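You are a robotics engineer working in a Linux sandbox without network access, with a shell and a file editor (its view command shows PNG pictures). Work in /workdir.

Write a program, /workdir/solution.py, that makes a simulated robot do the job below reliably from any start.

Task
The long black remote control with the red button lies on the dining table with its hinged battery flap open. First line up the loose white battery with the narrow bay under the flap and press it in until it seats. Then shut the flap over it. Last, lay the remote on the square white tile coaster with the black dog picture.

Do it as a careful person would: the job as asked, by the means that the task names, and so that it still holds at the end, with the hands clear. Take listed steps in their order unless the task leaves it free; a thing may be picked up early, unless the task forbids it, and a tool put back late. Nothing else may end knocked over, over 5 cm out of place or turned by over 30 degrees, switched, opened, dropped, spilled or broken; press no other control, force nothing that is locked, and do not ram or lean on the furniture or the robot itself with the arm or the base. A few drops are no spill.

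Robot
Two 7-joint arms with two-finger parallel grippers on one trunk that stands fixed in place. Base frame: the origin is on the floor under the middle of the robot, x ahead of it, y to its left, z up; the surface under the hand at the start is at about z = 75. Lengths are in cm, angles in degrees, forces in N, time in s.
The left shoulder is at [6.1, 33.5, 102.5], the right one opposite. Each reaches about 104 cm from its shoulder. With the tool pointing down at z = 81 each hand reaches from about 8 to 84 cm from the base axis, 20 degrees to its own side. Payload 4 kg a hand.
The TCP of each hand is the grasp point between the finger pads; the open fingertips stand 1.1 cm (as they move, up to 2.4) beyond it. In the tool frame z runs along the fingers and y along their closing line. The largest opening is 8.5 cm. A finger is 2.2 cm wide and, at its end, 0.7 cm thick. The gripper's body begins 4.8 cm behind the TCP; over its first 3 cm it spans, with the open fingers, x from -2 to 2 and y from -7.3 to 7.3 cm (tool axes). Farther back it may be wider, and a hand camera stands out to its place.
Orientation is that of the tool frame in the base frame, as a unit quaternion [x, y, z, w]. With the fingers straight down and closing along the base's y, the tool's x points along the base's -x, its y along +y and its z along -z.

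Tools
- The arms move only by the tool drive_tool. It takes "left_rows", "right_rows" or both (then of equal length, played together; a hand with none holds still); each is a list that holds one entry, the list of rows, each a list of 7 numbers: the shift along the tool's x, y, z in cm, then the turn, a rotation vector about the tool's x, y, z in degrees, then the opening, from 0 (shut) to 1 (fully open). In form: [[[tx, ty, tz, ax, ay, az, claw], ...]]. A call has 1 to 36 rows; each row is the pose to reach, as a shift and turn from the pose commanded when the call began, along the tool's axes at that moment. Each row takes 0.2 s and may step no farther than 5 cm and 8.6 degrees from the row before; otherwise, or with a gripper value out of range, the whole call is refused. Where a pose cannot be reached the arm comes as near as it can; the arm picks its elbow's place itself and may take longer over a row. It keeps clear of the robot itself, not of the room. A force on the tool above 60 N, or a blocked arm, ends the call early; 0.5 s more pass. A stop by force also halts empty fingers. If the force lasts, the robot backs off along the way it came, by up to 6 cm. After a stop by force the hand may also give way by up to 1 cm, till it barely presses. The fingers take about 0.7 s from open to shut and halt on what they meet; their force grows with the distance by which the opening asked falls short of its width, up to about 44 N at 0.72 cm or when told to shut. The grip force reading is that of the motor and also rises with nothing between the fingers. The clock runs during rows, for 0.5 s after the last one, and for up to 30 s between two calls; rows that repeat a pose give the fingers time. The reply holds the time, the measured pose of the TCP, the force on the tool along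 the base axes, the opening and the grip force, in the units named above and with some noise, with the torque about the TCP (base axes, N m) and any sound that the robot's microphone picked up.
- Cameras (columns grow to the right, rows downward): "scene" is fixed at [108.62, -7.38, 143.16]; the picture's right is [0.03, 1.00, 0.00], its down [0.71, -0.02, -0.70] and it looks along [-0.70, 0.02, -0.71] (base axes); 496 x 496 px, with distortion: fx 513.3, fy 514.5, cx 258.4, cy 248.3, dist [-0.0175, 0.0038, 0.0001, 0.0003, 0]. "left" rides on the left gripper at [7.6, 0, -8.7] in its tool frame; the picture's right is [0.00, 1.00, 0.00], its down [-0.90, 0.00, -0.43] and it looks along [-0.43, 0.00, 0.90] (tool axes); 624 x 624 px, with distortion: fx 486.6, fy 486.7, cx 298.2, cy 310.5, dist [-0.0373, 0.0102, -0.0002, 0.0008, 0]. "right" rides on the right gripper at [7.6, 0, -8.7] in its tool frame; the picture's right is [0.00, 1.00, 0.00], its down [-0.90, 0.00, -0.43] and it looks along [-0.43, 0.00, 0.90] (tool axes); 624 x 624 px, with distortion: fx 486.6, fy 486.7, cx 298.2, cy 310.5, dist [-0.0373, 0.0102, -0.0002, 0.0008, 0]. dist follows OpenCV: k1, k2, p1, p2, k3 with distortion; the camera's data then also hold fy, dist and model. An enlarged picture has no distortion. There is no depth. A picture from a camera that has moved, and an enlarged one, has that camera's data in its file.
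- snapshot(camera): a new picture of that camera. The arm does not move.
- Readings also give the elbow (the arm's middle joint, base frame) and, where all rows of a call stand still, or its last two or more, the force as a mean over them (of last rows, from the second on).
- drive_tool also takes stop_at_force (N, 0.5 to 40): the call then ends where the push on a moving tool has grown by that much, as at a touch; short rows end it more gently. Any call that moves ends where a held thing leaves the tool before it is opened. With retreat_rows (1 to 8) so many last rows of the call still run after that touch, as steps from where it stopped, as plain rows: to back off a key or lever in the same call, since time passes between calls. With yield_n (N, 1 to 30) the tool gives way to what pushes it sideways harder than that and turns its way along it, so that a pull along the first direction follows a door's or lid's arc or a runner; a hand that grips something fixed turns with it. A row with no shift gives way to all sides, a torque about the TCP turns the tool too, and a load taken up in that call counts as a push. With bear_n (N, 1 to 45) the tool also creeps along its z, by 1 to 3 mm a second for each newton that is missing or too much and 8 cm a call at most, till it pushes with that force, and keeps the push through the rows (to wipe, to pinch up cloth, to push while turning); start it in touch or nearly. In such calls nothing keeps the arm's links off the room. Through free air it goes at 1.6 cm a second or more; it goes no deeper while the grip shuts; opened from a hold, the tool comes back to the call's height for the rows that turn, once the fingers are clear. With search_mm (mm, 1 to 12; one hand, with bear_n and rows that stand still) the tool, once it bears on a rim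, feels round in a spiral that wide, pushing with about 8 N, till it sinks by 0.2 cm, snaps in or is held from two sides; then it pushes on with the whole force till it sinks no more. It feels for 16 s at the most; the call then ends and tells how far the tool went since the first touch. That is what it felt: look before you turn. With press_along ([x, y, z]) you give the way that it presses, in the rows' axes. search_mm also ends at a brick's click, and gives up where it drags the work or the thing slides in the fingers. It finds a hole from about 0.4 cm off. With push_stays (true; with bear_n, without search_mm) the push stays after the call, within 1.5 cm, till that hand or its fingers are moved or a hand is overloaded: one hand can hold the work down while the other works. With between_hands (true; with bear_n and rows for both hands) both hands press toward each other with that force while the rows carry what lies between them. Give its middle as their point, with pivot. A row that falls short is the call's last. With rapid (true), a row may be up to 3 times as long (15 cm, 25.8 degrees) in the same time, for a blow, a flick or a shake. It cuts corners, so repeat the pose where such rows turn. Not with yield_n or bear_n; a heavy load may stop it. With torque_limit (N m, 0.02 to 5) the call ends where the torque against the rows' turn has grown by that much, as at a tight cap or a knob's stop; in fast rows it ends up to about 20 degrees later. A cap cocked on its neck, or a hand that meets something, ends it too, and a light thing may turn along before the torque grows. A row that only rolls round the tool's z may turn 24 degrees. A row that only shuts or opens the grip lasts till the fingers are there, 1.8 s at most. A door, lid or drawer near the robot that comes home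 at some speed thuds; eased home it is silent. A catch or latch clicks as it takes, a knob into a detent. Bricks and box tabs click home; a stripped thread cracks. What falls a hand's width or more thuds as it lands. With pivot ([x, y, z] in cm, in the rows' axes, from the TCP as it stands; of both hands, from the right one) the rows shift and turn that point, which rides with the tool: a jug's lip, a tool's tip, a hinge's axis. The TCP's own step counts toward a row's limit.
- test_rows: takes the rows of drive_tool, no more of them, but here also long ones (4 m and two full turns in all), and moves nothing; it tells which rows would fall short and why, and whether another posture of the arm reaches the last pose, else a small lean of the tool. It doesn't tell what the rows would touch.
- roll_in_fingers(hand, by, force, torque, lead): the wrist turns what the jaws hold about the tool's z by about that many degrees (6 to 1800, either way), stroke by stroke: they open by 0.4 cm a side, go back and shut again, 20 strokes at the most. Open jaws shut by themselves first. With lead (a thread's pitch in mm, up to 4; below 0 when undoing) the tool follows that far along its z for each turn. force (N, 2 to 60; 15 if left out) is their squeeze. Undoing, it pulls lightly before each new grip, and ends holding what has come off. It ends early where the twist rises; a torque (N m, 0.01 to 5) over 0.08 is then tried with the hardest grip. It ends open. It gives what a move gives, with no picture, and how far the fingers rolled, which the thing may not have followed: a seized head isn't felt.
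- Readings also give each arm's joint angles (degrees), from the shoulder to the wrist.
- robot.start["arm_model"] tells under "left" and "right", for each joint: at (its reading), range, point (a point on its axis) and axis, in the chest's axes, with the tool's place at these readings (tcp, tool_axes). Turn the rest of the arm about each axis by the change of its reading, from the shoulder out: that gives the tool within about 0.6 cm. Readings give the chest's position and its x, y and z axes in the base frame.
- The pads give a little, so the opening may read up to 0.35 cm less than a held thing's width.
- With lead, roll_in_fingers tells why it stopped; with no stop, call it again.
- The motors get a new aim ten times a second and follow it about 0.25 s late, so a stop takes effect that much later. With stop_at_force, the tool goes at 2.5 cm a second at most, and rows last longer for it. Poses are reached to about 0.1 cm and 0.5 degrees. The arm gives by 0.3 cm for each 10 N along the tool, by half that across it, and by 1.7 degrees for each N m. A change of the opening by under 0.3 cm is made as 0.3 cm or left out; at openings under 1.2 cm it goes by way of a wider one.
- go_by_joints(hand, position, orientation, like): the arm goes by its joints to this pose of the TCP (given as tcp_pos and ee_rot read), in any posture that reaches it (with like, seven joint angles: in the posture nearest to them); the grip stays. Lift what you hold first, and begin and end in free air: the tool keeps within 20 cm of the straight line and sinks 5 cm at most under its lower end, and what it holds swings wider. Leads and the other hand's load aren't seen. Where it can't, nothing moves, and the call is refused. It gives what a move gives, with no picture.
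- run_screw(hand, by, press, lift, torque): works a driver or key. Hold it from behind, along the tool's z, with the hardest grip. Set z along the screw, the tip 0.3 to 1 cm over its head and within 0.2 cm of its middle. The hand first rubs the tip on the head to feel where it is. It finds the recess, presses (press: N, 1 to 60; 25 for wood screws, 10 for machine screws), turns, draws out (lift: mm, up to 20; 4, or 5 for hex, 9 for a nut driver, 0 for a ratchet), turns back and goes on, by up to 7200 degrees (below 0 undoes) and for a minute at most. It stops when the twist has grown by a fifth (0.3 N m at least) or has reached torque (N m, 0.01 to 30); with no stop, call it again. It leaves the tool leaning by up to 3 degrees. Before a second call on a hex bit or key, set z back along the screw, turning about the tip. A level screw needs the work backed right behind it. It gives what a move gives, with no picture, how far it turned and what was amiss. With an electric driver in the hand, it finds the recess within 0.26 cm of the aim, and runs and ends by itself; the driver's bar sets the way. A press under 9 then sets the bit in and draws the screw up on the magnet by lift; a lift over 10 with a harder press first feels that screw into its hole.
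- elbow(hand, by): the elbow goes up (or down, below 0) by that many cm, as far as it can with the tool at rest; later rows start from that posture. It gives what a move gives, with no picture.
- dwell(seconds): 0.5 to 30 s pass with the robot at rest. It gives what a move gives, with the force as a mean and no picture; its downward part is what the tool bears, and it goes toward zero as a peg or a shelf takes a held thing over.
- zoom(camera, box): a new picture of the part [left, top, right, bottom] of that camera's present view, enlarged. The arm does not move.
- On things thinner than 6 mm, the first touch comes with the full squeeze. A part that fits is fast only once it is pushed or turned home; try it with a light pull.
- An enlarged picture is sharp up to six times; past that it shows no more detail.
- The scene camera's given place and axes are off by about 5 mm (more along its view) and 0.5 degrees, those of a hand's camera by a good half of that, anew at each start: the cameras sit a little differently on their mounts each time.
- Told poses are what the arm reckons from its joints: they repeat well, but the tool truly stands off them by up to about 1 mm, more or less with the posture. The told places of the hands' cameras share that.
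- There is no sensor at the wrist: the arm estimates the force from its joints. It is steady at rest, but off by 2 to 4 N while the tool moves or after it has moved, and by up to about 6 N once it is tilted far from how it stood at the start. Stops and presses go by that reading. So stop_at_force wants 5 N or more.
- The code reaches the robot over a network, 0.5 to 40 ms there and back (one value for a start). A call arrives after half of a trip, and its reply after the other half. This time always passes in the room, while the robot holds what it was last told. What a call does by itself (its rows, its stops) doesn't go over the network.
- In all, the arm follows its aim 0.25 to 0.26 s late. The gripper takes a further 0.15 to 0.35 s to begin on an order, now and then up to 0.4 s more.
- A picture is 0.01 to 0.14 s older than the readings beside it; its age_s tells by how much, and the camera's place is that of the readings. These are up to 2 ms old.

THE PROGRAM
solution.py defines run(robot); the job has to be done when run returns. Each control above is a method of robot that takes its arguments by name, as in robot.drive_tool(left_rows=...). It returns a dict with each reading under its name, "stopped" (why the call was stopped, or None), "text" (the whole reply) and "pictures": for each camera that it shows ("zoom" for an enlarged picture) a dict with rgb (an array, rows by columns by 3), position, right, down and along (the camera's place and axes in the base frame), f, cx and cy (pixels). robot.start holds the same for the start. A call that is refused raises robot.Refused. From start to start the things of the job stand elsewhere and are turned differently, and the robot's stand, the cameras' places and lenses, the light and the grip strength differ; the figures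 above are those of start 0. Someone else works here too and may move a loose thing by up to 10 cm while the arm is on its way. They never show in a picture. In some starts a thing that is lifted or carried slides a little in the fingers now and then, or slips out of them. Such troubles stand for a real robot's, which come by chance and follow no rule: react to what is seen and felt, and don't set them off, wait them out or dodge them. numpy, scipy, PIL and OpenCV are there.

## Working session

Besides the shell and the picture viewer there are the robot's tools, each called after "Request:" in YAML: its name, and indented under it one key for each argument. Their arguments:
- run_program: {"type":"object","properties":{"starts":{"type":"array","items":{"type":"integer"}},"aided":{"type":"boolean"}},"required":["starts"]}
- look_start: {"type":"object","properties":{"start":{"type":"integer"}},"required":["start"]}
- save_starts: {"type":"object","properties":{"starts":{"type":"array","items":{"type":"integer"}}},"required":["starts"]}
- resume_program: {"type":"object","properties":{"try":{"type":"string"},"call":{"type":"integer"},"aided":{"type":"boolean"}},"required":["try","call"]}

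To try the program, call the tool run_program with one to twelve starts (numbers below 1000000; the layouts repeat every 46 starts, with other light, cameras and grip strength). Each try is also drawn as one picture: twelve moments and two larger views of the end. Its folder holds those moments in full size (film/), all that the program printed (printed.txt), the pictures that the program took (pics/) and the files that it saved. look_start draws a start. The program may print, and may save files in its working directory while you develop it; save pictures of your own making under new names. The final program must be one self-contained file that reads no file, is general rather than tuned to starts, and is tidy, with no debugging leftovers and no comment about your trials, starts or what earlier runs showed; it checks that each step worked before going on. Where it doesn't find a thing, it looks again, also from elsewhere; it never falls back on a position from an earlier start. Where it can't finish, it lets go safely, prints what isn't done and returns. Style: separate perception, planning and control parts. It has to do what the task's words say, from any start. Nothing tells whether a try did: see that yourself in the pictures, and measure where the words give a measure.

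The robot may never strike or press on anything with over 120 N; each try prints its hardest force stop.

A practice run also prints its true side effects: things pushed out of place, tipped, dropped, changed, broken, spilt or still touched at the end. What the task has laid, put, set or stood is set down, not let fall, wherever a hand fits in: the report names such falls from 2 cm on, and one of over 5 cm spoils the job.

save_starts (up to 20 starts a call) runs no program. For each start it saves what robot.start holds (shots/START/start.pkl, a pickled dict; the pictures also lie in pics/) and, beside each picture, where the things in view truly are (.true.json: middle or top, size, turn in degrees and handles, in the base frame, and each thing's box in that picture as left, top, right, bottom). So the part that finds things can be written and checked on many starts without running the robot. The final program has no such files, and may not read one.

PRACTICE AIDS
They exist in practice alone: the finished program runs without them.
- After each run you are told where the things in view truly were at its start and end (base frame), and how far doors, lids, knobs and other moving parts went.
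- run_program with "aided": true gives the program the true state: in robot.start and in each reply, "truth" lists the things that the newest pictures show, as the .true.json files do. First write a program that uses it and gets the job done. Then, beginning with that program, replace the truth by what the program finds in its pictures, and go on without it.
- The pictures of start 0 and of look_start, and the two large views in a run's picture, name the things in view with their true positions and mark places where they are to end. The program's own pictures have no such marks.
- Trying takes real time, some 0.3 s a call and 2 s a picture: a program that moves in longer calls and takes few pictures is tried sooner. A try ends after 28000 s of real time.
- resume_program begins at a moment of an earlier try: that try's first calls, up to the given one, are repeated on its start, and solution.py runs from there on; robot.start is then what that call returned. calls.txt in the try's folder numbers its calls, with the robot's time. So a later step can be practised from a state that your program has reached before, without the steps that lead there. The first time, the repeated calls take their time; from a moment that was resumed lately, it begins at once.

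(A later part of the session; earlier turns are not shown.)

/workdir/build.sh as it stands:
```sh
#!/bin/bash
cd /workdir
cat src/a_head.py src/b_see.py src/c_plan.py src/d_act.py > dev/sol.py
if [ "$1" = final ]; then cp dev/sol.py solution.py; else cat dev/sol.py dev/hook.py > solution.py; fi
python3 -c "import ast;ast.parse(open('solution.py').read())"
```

```bash
cd /workdir && cat src/d_act.py
```

```text
# ======================================================================================
# Control
# ======================================================================================

TRAVEL_Z = TABLE_Z + CLUTTER_TOP + 5.0
TRAVEL, CARRY, CREEP = (4.0, 6.5), (1.2, 4.0), (0.15, 1.0)      # cm and degrees per row
PADDINGS = (0.5, -0.1)                   # round other things: ample, and tight where there is no other way
SQUEEZE = 1.1                            # asking for this much less than a thing's width gives the full grip
MOST_ROUNDS = 30


class Hand:
    """One arm with its gripper and camera."""

    def __init__(self, robot, name):
        self.robot, self.name, self.arm = robot, name, Arm(robot.start, name)
        self.reading = robot.start
        self.aim = self.pose             # the commanded pose; it differs from the measured one after a push
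        self.opening = self.gap
        self.sounds = ""
        self.holding = self.twisted = False
        self.usual_posture = [*self.joints[:6], 0.0]
        self.mount = camera_mount(View(robot.start["pictures"][name], self.pose, self.gap))

    @property
    def pose(self):
        pose = frame(self.reading[self.name + "_tcp_pos"])
        pose[:3, :3] = Rotation.from_quat(self.reading[self.name + "_ee_rot"]).as_matrix()
        return pose

    @property
    def gap(self):
        return self.reading[self.name + "_finger_gap"]

    @property
    def joints(self):
        return [float(angle) for angle in self.reading[self.name + "_joint angles"]]

    @property
    def roll(self):
        """The present roll, counted the way round that the last joint is wound."""
        joint = self.arm.roll_sign * self.joints[6]
        return joint + wrap(self.arm.roll(self.pose) - joint)

    @property
    def tip_height(self):
        """Height of the lowest point of the fingertips over the table."""
        return carry(self.pose, np.vstack(pad_shape(self.gap)))[:, 2].min() - TABLE_Z

    def is_at(self, pose):
        return np.linalg.norm(self.pose[:3, 3] - pose[:3, 3]) < 1.5 and turned_by(self.pose, pose) < 6

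    def rows(self, poses):
        rows, before, here = [], np.zeros(3), inverse(self.aim)
        for pose in poses:
            step = here @ pose
            short = Rotation.from_matrix(step[:3, :3]).as_rotvec(degrees=True)
            long = short * (1 - 360 / max(np.linalg.norm(short), 1e-9)) if short.any() else short
            before = min(short, long, key=lambda option: np.linalg.norm(option - before))
            rows.append([float(value) for value in (*step[:3, 3], *before, self.opening / FULL_GAP)])
        return {self.name + "_rows": [rows]}

    def drive(self, poses, **options):
        """One call through these poses. False if it was stopped."""
        self.reading = self.robot.drive_tool(**self.rows(poses), **options)
        self.sounds += str(self.reading.get("heard") or "")
        stopped, fell_short = self.reading["stopped"], "out of reach" in self.reading["text"]
        self.holding &= "left the tool" not in self.reading["text"] and self.gap > self.opening + 0.4
        self.twisted |= fell_short or self.joints[5] * self.usual_posture[5] < 0
        held_off = np.linalg.norm(poses[-1][:3, 3] - self.pose[:3, 3]) > 0.35
        self.aim = poses[-1] if held_off and not stopped and not fell_short else self.pose
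        return not stopped

    def follow(self, waypoints, pace, **options):
        """Go through the waypoints and settle. False if the move was stopped or fell short."""
        poses = self.arm.path([self.pose, *waypoints], *pace, roll=self.roll)
        poses = [self.arm.within_reach(pose) if pace == TRAVEL else pose for pose in poses]
        return all(self.drive(part + part[-1:] * 2, **options) and self.is_at(part[-1])
                   for part in (poses[k:k + 22] for k in range(0, len(poses), 22)))

    def move(self, *waypoints, pace=CARRY, **options):
        if not self.follow(waypoints, pace, **options):
            raise Trouble(f"the {self.name} hand did not get to its place")

    def way_to(self, goal):
        """Waypoints to a pose over the top of everything, unless it is close by."""
        if np.linalg.norm(self.pose[:3, 3] - goal[:3, 3]) < 3 and turned_by(self.pose, goal) < 15:
            return [goal]
        return [self.arm.within_reach(shifted(pose, max(0.0, TRAVEL_Z - pose[2, 3]) * Z)) for pose in (self.pose, goal)] + [goal]

    def untwist(self):
        """High over the table, bring an arm whose wrist has flipped or run into a stop back to its usual posture."""
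        goal = lookouts(self.name)[0]
        self.follow([shifted(self.pose, max(0.0, goal[2, 3] - 5.0 - self.pose[2, 3]) * Z)], TRAVEL)
        if self.pose[2, 3] > TRAVEL_Z - 1:
            self.reading = self.robot.go_by_joints(hand=self.name, position=goal[:3, 3].tolist(), like=self.usual_posture,
                                                   orientation=Rotation.from_matrix(goal[:3, :3]).as_quat().tolist())
            self.aim, self.twisted = self.pose, False

    def travel(self, goal, opening=FULL_GAP):
        if self.twisted:
            self.untwist()
        way = self.way_to(self.arm.within_reach(goal))
        if self.pose[2, 3] < TRAVEL_Z - 1 and len(way) > 1:
            self.move(way.pop(0), pace=TRAVEL)
        self.opening = opening
        self.move(*way, pace=TRAVEL)

    def park(self):
        waiting = lookouts(self.name)[1]
        if np.linalg.norm(self.pose[:3, 3] - waiting[:3, 3]) > 2:
            self.travel(waiting)

    def can_follow(self, waypoints):
        """Ask the arm whether it gets through the waypoints without falling short."""
        way = [self.pose, *self.way_to(self.arm.within_reach(backed(waypoints[0], APPROACH))), *waypoints]
        poses = next(poses for poses in (self.arm.path(way, 60.0, angle, self.roll) for angle in (20, 35, 60, 90)) if len(poses) <= 36)
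        try:
            return not any("fall short" in key for key in self.robot.test_rows(**self.rows(poses)))
        except self.robot.Refused:
            return True

    def set_opening(self, opening):
        self.opening = opening
        self.drive([self.pose] * 2)

    def touch_down(self, depth, force):
        """Creep straight down by at most depth. True if something stopped the hand."""
        return not self.follow([shifted(self.pose, -depth * Z)], CREEP, stop_at_force=force)

    def press_down(self, forces, sound):
        """Press straight down, harder each time, until the sound is heard. True if it was."""
        for force in forces:
            if sound not in self.sounds:
                self.drive([shifted(self.pose, -depth * Z) for depth in np.linspace(0, 1.0 + 0.1 * force, 25)[1:]],
                           stop_at_force=force)
        return sound in self.sounds

    def release(self, opening):
        """Open the fingers and draw them back gently."""
        self.set_opening(opening)
        self.follow([backed(self.pose, 3.0)], (0.5, 2.0))
        self.follow([self.arm.within_reach(backed(self.pose, APPROACH - 3.0))], CARRY)

    def look(self, around=None, radius=None):
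        """A view from this hand's camera; enlarged to this radius round a place, if one is given."""
        picture = self.robot.snapshot(camera=self.name)["pictures"][self.name]
        if self.mount is None and self.gap > FULL_GAP - 0.1:
            self.mount = camera_mount(View(picture, self.pose, self.gap))
        view = View(picture, self.pose, self.gap, self.mount)
        if around is None:
            return view
        half = min(radius * view.scale(around), min(view.rgb.shape[:2]) / 2 - 1)
        centre = np.clip(view.project(around), half, np.array(view.rgb.shape[1::-1]) - 1 - half)
        zoomed = self.robot.zoom(camera=self.name, box=[int(edge) for edge in (*(centre - half), *(centre + half))])
        return View(zoomed["pictures"]["zoom"], self.pose, self.gap, self.mount)


def lookouts(name):
    """Poses from which a hand looks at the table: ahead, from the side (where it also waits), and spare ones."""
    side = 1 if name == "left" else -1
    return [pointing((55, side * 18, 115), 0, 38), pointing((54, side * 38, 104), side * 130, -22),
            pointing((66, side * 8, 108), side * -20, 20), pointing((58, side * 32, 110), side * 15, 15)]


class Job:
    """Looks, takes the next step that the scene calls for, checks it, and looks again."""

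    def __init__(self, robot):
        self.robot = robot
        self.hands = {name: Hand(robot, name) for name in HANDS}
        self.blame = Counter()
        self.scene = self.plan = None
        self.oriented = None             # the battery as last seen with its plus end known
        self.in_bay = self.seated = self.latched = False

    # ---- looking ----

    def scene_view(self):
        return View(self.robot.snapshot(camera="scene")["pictures"]["scene"])

    def look_round(self, stops):
        views = []
        for hand in sorted(self.hands.values(), key=lambda hand: hand.pose[2, 3]):
            for stop in stops:
                hand.travel(lookouts(hand.name)[stop])
                views.append(hand.look())
        return views + [self.scene_view()]

    def survey(self, thorough):
        views = self.look_round((0, 2, 3, 1) if thorough else (0, 1))
        self.scene = read_scene(views, not self.in_bay, self.scene)

    # ---- shared moves ----

    def choose(self, plans):
        """The first of the plans that its arm can follow, or None."""
        for plan in itertools.islice(plans, 12):
            if self.hands[plan.arm.name].can_follow(plan.route):
                return plan
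        return None

    def begin(self, plan, pose, opening):
        """Clear the other hand away and bring the plan's hand to a pose."""
        self.plan = plan
        for hand in self.hands.values():
            if hand.name != plan.arm.name:
                hand.park()
        hand = self.hands[plan.arm.name]
        hand.travel(pose, opening)
        return hand

    def shut_on(self, hand, grip, name):
        hand.set_opening(grip.width - SQUEEZE)
        hand.holding = abs(hand.gap - grip.width) < 0.45
        if not hand.holding:
            hand.release(grip.opening)
            raise Trouble(f"the grip on the {name} missed")

    def take_remote(self, plan):
        remote, grip = self.scene.remote, plan.grip
        hand = self.begin(plan, backed(remote.pose @ grip.hold, APPROACH), grip.opening)
        remote = refind_remote(hand.look(), remote)
        hand.move(backed(remote.pose @ grip.hold, 4.0))
        remote = refind_remote(hand.look(), remote)
        hand.move(backed(remote.pose @ grip.hold, 3.0), remote.pose @ grip.hold, pace=(0.4, 2.0), stop_at_force=8)
        self.shut_on(hand, grip, "remote control")
        return hand

    def take_battery(self, plan):
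        battery, grip = self.scene.battery, plan.grip
        hand = self.begin(plan, backed(battery.pose @ grip.hold, APPROACH), grip.opening)
        battery = refind_battery(hand.look(), battery)
        hand.move(backed(battery.pose @ grip.hold, 2.5))
        view = hand.look()
        battery = refind_battery(view, battery)
        if grip in UPRIGHT_GRIPS and abs(wrap(with_polarity(view, battery).yaw - battery.yaw)) > 90:
            self.oriented = None
            raise Trouble("the battery lies the other way round")
        hand.move(backed(battery.pose @ grip.hold, 1.8), battery.pose @ grip.hold, pace=(0.3, 2.0), stop_at_force=8)
        if hand.touch_down(1.0, 6) and abs(hand.tip_height) < 0.5:
            battery = replace(battery, base=hand.tip_height)
        hand.move(battery.pose @ grip.hold)
        self.shut_on(hand, grip, "battery")
        return hand

    def convey(self, hand, waypoints, **options):
        """Carry what the hand holds through the waypoints."""
        arrived = hand.follow(waypoints, CARRY, **options)
        if not hand.holding:
            raise Slip("the thing slipped out of the fingers")
        if not arrived:
            raise Trouble("the hand was stopped while carrying")

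    def set_down(self, hand, opening):
        hand.touch_down(TRAVEL_Z - TABLE_Z, 9)
        hand.release(opening)

    def let_go(self):
        """Put down whatever a hand still holds, and draw low hands back."""
        for hand in self.hands.values():
            if hand.holding:
                self.set_down(hand, min(hand.gap + 1.4, FULL_GAP))
            elif hand.tip_height < 5.0:
                hand.follow([backed(hand.pose, 6.0)], (0.5, 2.0), stop_at_force=15)

    # ---- the steps ----

    def move_remote(self, plan):
        print(f"Moving the remote control with the {plan.arm.name} hand.")
        hand = self.take_remote(plan)
        self.convey(hand, plan.route[1:-1], **({} if plan.grip.lift else {"stop_at_force": 15}))
        if plan.grip.lift:
            hand.touch_down(plan.route[-2][2, 3] - plan.route[-1][2, 3] + 1.5, 9)
        hand.release(plan.grip.opening)

    def move_battery(self, plan):
        print(f"Moving the battery with the {plan.arm.name} hand.")
        hand = self.take_battery(plan)
        self.convey(hand, plan.route[1:-1])
        self.set_down(hand, plan.grip.opening)

    def orient_battery(self, planner):
        """Find out which end of the battery is plus, unless it lies as it did when that was seen. True if known."""
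        battery, known = self.scene.battery, self.oriented
        if not (known and apart(known, battery) < 1.0 and abs(sind(known.yaw - battery.yaw)) < 0.2):
            plan = self.choose(planner.battery_looks())
            if plan is None:
                return False
            hand = self.begin(plan, plan.route[0], plan.grip.opening)
            view = hand.look(battery.pose[:3, 3], 5.0)
            self.oriented = with_polarity(view, refind_battery(view, battery))
            hand.park()
        self.scene = replace(self.scene, battery=self.oriented)
        return True

    def line_up(self, hand, remote, grasp, offset):
        """Look at the held battery and the bay, and bring the battery to this offset from its seat."""
        view = hand.look()
        grasp, fit = battery_in_hand(view, grasp)
        if fit.match < 0.45 or abs(grasp[0, 3]) > 1.3 or abs(grasp[2, 0]) > sind(12):
            raise Trouble("the battery sits badly in the fingers")
        remote = refind_remote(view, remote, view.cover(placed(BATTERY_SHAPE, view.tool @ grasp), 0.2))
        self.convey(hand, [remote.pose @ shifted(BATTERY_IN_BAY, offset) @ inverse(grasp)], stop_at_force=8)
        return remote, grasp

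    def enter_bay(self, hand, grasp):
        """Lower the held battery until it stands between the contacts."""
        remote, grasp = self.line_up(hand, self.scene.remote, grasp, (0.0, -0.3, 2.0))
        for aside in (0.0, 0.25, -0.25, 0.5, -0.5):
            remote, grasp = self.line_up(hand, remote, grasp, (aside, 0.0, 1.5))
            hand.touch_down(1.6, 6)
            if hand.holding and carry(inverse(remote.pose) @ hand.pose, grasp[:3, 3])[2] < SEAT[2] + 0.9:
                return
            self.convey(hand, [shifted(hand.pose, 0.8 * Z)])
        raise Trouble("the battery does not enter the bay")

    def insert_battery(self, plan):
        print(f"Putting the battery into the bay with the {plan.arm.name} hand.")
        hand = self.take_battery(plan)
        others = [other.look() for other in self.hands.values() if other is not hand] + [self.scene_view()]
        if any(bare_share(view, self.scene.remote) > 0.3 for view in others):
            raise Trouble("the remote control is not where it was")
        self.convey(hand, plan.route[1:-1])
        hand.sounds = ""
        try:
            self.enter_bay(hand, inverse(plan.grip.hold))
        except Trouble:
            if hand.holding:
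                self.convey(hand, plan.route[-2:0:-1], stop_at_force=12)
            raise
        self.seated, self.in_bay = hand.press_down((16,), "snap"), True
        hand.release(2.0)

    def close_bay(self, plan):
        """Check the battery, press it home if it has not snapped in, then shut the flap."""
        remote, heading = self.scene.remote, plan.goal
        hand = self.begin(plan, remote.pose @ battery_push(10.0, heading), 0.0)
        view = hand.look()
        remote = refind_remote(view, remote)
        if remote.flap > 90 and not battery_in_bay(view, remote):
            self.in_bay = self.seated = False
            raise Trouble("the battery is not in the bay")
        if not self.seated:
            print("Pressing the battery home.")
            hand.sounds = ""
            hand.move(remote.pose @ battery_push(3.2, heading), stop_at_force=8)
            hand.touch_down(1.8, 6)
            self.seated = hand.press_down((18, 30, 40), "snap") or hand.tip_height < SEAT[2] + BATTERY_RADIUS + 0.2
            hand.move(remote.pose @ battery_push(10.0, heading))
            if not self.seated:
                raise Trouble("the battery does not seat")
            remote = refind_remote(hand.look(), remote)
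        print(f"Shutting the flap with the {plan.arm.name} hand.")
        hand.sounds = ""
        start = remote.pose @ (behind_flap(heading) if remote.flap > 70 else flap_push(remote.flap + 25, heading))
        hand.move(shifted(start, (hand.pose[2, 3] - start[2, 3]) * Z))
        arc = [remote.pose @ flap_push(angle, heading) for angle in range(120, 5, -8) if angle < remote.flap + 20]
        hand.move(start, *arc, pace=(0.5, 2.0), stop_at_force=15)
        hand.touch_down(1.2, 6)
        self.latched = hand.press_down((18, 30, 40), "click") or hand.tip_height < HINGE[2] + 0.15
        hand.move(shifted(hand.pose, 6 * Z))
        if not self.latched:
            raise Trouble("the flap does not latch")

    def lay_remote(self, plan):
        print(f"Laying the remote control on the coaster with the {plan.arm.name} hand.")
        hand = self.take_remote(plan)
        self.convey(hand, plan.route[1:-1])
        hand.touch_down(plan.route[-2][2, 3] - plan.route[-1][2, 3] + 2.0, 9)
        hand.release(plan.grip.opening)

    # ---- the order of the steps ----

    def planner(self, padding):
        return Planner([hand.arm for hand in self.hands.values()], self.scene, self.blame, padding)

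    def choices(self, padding):
        """(step, plans) in the order in which they are to be tried."""
        planner = self.planner(padding)
        if self.in_bay:
            yield (self.lay_remote, planner.layings()) if self.latched else (self.close_bay, planner.presses())
            yield self.move_remote, planner.remote_moves(to_insert=False, to_shut=not self.latched)
        elif planner.picks(UPRIGHT_GRIPS) and self.orient_battery(planner):
            planner = self.planner(padding)
            if planner.presses():
                yield self.insert_battery, planner.insertions()
            yield self.move_remote, planner.remote_moves(to_insert=True, to_shut=True)
            if apart(self.scene.battery, self.scene.remote) < REMOTE_LENGTH:
                yield self.move_battery, planner.battery_moves()
        else:
            yield self.move_battery, planner.battery_moves()
            if planner.picks(BATTERY_GRIPS):
                yield self.move_remote, planner.remote_moves(to_insert=False, to_shut=True)

    def take_next_step(self):
        for padding in PADDINGS:
            for step, plans in self.choices(padding):
                plan = self.choose(plans)
                if plan:
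                    return step(plan)
        self.plan = None
        raise Trouble("no way to go on is in sight")

    def left_to_do(self):
        done = {"seat the battery": self.seated, "shut the flap": self.latched,
                "lay the remote control on the coaster": self.latched and self.scene.on_coaster}
        return [step for step in done if not done[step]]

    def run(self):
        at_a_loss = 0                    # rounds in a row that gave no plan
        for _ in range(MOST_ROUNDS):
            self.plan = None
            try:
                self.survey(thorough=at_a_loss > 0)
                self.latched &= self.scene.remote.flap < 25
                if not self.left_to_do():
                    print("Done: the battery is seated, the flap is shut and the remote control lies on the coaster.")
                    return
                self.take_next_step()
            except (Trouble, self.robot.Refused) as trouble:
                print(f"Trouble: {trouble}.")
                self.let_go()
                if self.plan:
                    self.blame[self.plan.arm.name, self.plan.grip.name] += getattr(trouble, "blame", Trouble.blame)
                    at_a_loss = 0
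                    continue
            self.blame = Counter({way: blame / 2 for way, blame in self.blame.items()})
            at_a_loss = 0 if self.plan else at_a_loss + 1
            if at_a_loss == 3:
                break
        print("Not done:", "; ".join(self.left_to_do()))


def run(robot):
    Job(robot).run()
```

```bash
cd /workdir && cat dev/hook.py; echo ------; cat dev/scen_drop.py; echo ------; cat dev/mkscen.py; echo -----; cat dev/t_drop.py; echo -----; cat dev/util.py; ls dev runs
```

```text
# ---------------- development hooks (not part of the final program) ----------------
import pickle as _pk, time as _tm
_N = [0]; _T = {}
def _truth(o):
    t = o.get("truth")
    if t:
        for x in (t["things"] if isinstance(t, dict) else t): _T[x["name"]] = x
def _brief():
    return {k[-6:]: (t["centre"], t.get("yaw"), t.get("tilt")) if "now" not in t else t["now"] for k, t in _T.items() if k in ("battery", "remote control", "remote control battery flap", "tile coaster")}
_log = open("log.txt", "w")
def _say(*a): print(*a, file=_log, flush=True)
_vinit = View.__init__
def _v(self, picture, tool=None, gap=None, mount=None):
    _vinit(self, picture, tool, gap, mount); _N[0] += 1; self.n = _N[0]
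    _pk.dump((picture, tool, gap, mount), open(f"v{self.n:03d}.pkl", "wb"))
View.__init__ = _v
_look = Hand.look
def _l(self, *a):
    v = _look(self, *a); _say("  look", v.n, self.name, _brief(), carry(inverse(self.pose), _LAST[0]["pictures"][self.name]["position"]).round(2)); return v
Hand.look = _l
_drive = Hand.drive
def _d(self, poses, **o):
    r = _drive(self, poses, **o); q = self.reading; h = self.name
    _say(f"  t={q['t']} {h[0]} n={len(poses)} { {k: v for k, v in o.items() if k != 'press_along'} } p={q[h+'_tcp_pos']} err={(self.pose[:3,3]-poses[-1][:3,3]).round(2)} {turned_by(self.pose, poses[-1]):.1f} F={q[h+'_ft_force']} gap={self.gap} g={q[h+'_gripper_force']} tip={self.tip_height:.2f} j={[round(x) for x in q[h+'_joint angles']]}",
         [k[:90] + (": " + str(q[k])[:150]) for k in q if not k.startswith(("left_", "right_", "chest")) and "allow" not in k and k not in ("t", "text", "stopped", "truth", "pictures")] or "")
    return r
Hand.drive = _d
def _wrap(name, fmt):
    f = globals()[name]
    def g(*a, **k):
        r = f(*a, **k); _say("   ", name, fmt(a, r)); return r
    globals()[name] = g
def _th(t): return t and type(t).__name__[0] + str([round(float(v), 2) for v in t.__dict__.values()])
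_wrap("read_scene", lambda a, r: f"{_th(r.remote)} {_th(r.battery)} {_th(r.coaster)} views {[v.n for v in a[0]]}")
_wrap("nub_contrast", lambda a, r: round(r, 3))
_wrap("battery_in_hand", lambda a, r: f"{r[0][:3,3].round(2)} pitch {np.degrees(np.arcsin(r[0][2,0])):.1f} m{r[1].match:.2f} s{r[1].seen:.2f}")
_ft = fit_thing
def _close(name):
    f = globals()[name]
    def g(*a, **k):
        def spy(*b, **kk):
            t, fit = _ft(*b, **kk); _say("   ", name, a[0].n, _th(t), f"m{fit.match:.2f} s{fit.seen:.2f}"); return t, fit
        globals()["fit_thing"] = spy
        try: return f(*a, **k)
        finally: globals()["fit_thing"] = _ft
    globals()[name] = g
for _n in ("refind_remote", "refind_battery", "battery_in_bay"): _close(_n)
_cf = Hand.can_follow
def _c(self, w):
    r = _cf(self, w)
    if not r: _say("   refused plan", self.name, [p[:3, 3].round(1).tolist() for p in w], [round(float(self.arm.roll(p))) for p in w])
    return r
Hand.can_follow = _c
_begin = Job.begin
def _b(self, plan, *a):
    _say("PLAN", plan.arm.name, plan.grip.name, _th(plan.goal) if hasattr(plan.goal, "x") else plan.goal, [p[:3, 3].round(1).tolist() for p in plan.route]); return _begin(self, plan, *a)
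Job.begin = _b
_pr = print
def print(*a, **k):
    _pr(*a, **k)
    if "file" not in k: _pr("##", *a, file=_log, flush=True)

_LAST = [None]
class _Spy:
    def __init__(s, r): s._r = r
    def __getattr__(s, k): return getattr(s._r, k)
    def test_rows(s, **k):
        o = s._r.test_rows(**k)
        if any("fall short" in x for x in o): _say("   test_rows", len(list(k.values())[0][0]), o["text"][:420].replace("\n", " | "))
        return o
    def snapshot(s, **k):
        o = s._r.snapshot(**k); _T.clear(); _truth(o); _LAST[0] = o; return o
_run = run
def run(robot):
    t = _tm.process_time()
    try: _run(_Spy(robot))
    finally: _say("cpu", round(_tm.process_time() - t))
------
_DONE=[False]
_eb=Job.enter_bay
def _drop(self,hand,grasp):
    if _DONE[0]: return _eb(self,hand,grasp)
    _DONE[0]=True
    if _S[0]!='beside': self.line_up(hand,self.scene.remote,grasp,_S[0])
    hand.set_opening(1.8); hand.holding=False
    raise Slip("test drop")
Job.enter_bay=_drop
_sv=Job.survey
def _survey(self,thorough):
    if _DONE[0] and _STOP:
        views=self.look_round((0,2,3,1)); _say("VIEWS",[v.n for v in views])
        raise SystemExit0()
    _sv(self,thorough)
class SystemExit0(Exception): pass
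Job.survey=_survey
_STOP=True
_run2=run
def run(robot):
    try: _run2(robot)
    except SystemExit0: pass
------
# python3 dev/mkscen.py file.py  start:scenario ...  -> appends a scenario table (keyed by layout) and file.py to solution.py
import sys; sys.path.insert(0,'dev')
from util import true_things
tab=[((true_things(int(a.split(':')[0]))[0].x,true_things(int(a.split(':')[0]))[0].y,true_things(int(a.split(':')[0]))[2].y),eval(a.split(':',1)[1])) for a in sys.argv[2:]]
open('solution.py','a').write(f'''
_TAB={tab!r}; _S=[None]
_rs0=read_scene
def read_scene(*a):
    r=_rs0(*a)
    if _S[0] is None:
        _S[0]=min(_TAB,key=lambda e:np.linalg.norm(np.subtract(e[0],(r.remote.x,r.remote.y,r.coaster.y))))[1]; _say("SCENARIO",_S[0])
    return r
'''+open(sys.argv[1]).read())
-----
from util import *
import re,ast
def case(run):
    L=open(f'runs/{run}/log.txt').read(); ns=eval(re.search(r'VIEWS (.*)',L).group(1)); tr={}
    for l in L[L.index('test drop'):].split('\n'):
        m=re.match(r'\s+look (\d+) \w+ (\{.*\})',l)
        if m: tr.update(ast.literal_eval(m.group(2)))
    c=tr['ontrol']; R=Remote(c[0][0],c[0][1],c[1],118); b=tr.get('attery')
    return ns,R,b
if __name__=='__main__':
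  ims=[]
  for s in (6,15,12,23,22,38):
    run=f'018_start{s}'; ns,R,b=case(run)
    print(s,b and (carry(inverse(R.pose),b[0]).round(2),wrap(b[1]-R.yaw),b[2]))
    row=[]
    for n in ns:
        v=vload(run,n); p=carry(R.pose,SEAT); 
        if not v.sees(p[None])[0]: continue
        c=v.project(p); h=7*v.scale(p)
        M=np.array([[100/h,0,100-c[0]*100/h],[0,100/h,100-c[1]*100/h]])
        im=gam(cv2.warpAffine(v.rgb,M,(200,200),flags=cv2.INTER_CUBIC)); cv2.putText(im,str(ns.index(n)),(3,15),0,0.5,(0,255,0)); row.append(im)
    ims+=(row+[np.zeros((200,200,3),'u1')]*8)[:7]
  sheet(ims,7,'dev/o.png')
-----
import sys; sys.path.insert(0,'dev')
from sol import *
import pickle, json, time, glob
from PIL import Image
def draw(im,view,shape,col=(0,255,0),k=1):
    for part in shape:
        h=cv2.convexHull(np.clip((view.project(part)+0.5)*k-0.5,-1e4,1e4).astype('f4'))
        cv2.polylines(im,[np.round(h*8).astype('i4')],True,col,1,cv2.LINE_AA,3)
def gam(a,g=0.6): return (255*(a/255.)**g).astype('u1').copy()
def tool_of(d,h):
    T=np.eye(4); T[:3,:3]=Rotation.from_quat(d[h+'_ee_rot']).as_matrix(); T[:3,3]=d[h+'_tcp_pos']; return T
def tool_p(p):
    T=np.eye(4); T[:3,:3]=p['R']; T[:3,3]=p['tcp']; return T
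def start(s): return pickle.load(open(f'shots/{s%46}/start.pkl','rb'))
def true_things(s):
    th={}
    for c in ['scene','left','right']:
        for t in json.load(open(f'shots/{s%46}/pics/000_{c}.true.json'))['things']: th[t['name']]=t
    r,b,c=th['remote control'],th['battery'],th['tile coaster']
    return Remote(*r['centre'][:2],r['yaw'],118.),Battery(*b['centre'][:2],b['yaw']),Coaster(*c['centre'][:2],c['yaw'])
def start_mount(s,h):
    d=start(s); return camera_mount(View(d['pictures'][h],tool_of(d,h),d[h+'_finger_gap']))
def start_views(s):
    d=start(s)
    return [View(d['pictures'][h],tool_of(d,h),8.5,start_mount(s,h)) for h in HANDS]+[View(d['pictures']['scene'])]
def survey_views(s):
    out=[]
    for h in HANDS:
        p=pickle.load(open(f'runs/012_start{s}/survey_{h}.pkl','rb'))
        out.append(View(p,tool_p(p),p['gap'],camera_mount(View(p,tool_p(p),p['gap']))))
    return out+[View(pickle.load(open(f'runs/012_start{s}/survey_scene.pkl','rb')))]
SS=[2,3,5,8,9,11,12,17,22,25,27,29]
def vload(run,n):
    p,t,g,m=pickle.load(open(f'runs/{run}/v{n:03d}.pkl','rb')); return View(p,t,g,m)
def sheet(ims,cols,out,size=None):
    if size: ims=[cv2.resize(i,(size,size),interpolation=cv2.INTER_AREA) for i in ims]
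    while len(ims)%cols: ims.append(np.zeros_like(ims[0]))
    Image.fromarray(np.vstack([np.hstack(ims[k:k+cols]) for k in range(0,len(ims),cols)])).save(out)
dev:
base.py
ds.py
fam.py
gam.py
geo.py
grip.py
hook.py
lg.py
mkscen.py
o.png
scen_drop.py
scene11.pkl
scene17.pkl
scene2.pkl
scene22.pkl
scene25.pkl
scene27.pkl
scene29.pkl
scene3.pkl
scene5.pkl
scene8.pkl
scene9.pkl
sheet.py
sol.py
src_016
sub.py
t1.py
t41.py
t41b.py
t_cal.py
t_cal2.py
t_cal3.py
t_close.py
t_close2.py
t_det.py
t_drop.py
t_plan.py
t_pol.py
t_scene.py
util.py

runs:
002_start1
005_start0
006_start21
007_start21
008_start21
009_start21
010_start21
011_start13
011_start14
011_start26
011_start8
012_start11
012_start12
012_start17
012_start2
012_start22
012_start25
012_start27
012_start29
012_start3
012_start5
012_start8
012_start9
013_start9
014_start9
015_start0
015_start2
015_start26
016_start12
016_start13
016_start26
016_start29
016_start3
016_start37
016_start41
016_start8
017_start10
017_start12
017_start15
017_start16
017_start18
017_start19
017_start20
017_start4
017_start41
017_start6
017_start7
017_start8
018_start12
018_start15
018_start22
018_start23
018_start38
018_start6
```

```bash
cd /workdir && ./build.sh && tail -5 solution.py && du -sh runs && df -h /workdir | tail -1
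```

```text
_run = run
def run(robot):
    t = _tm.process_time()
    try: _run(_Spy(robot))
    finally: _say("cpu", round(_tm.process_time() - t))
2.7G	runs
/dev/vda        252G  4.3G   77G   6% /
```

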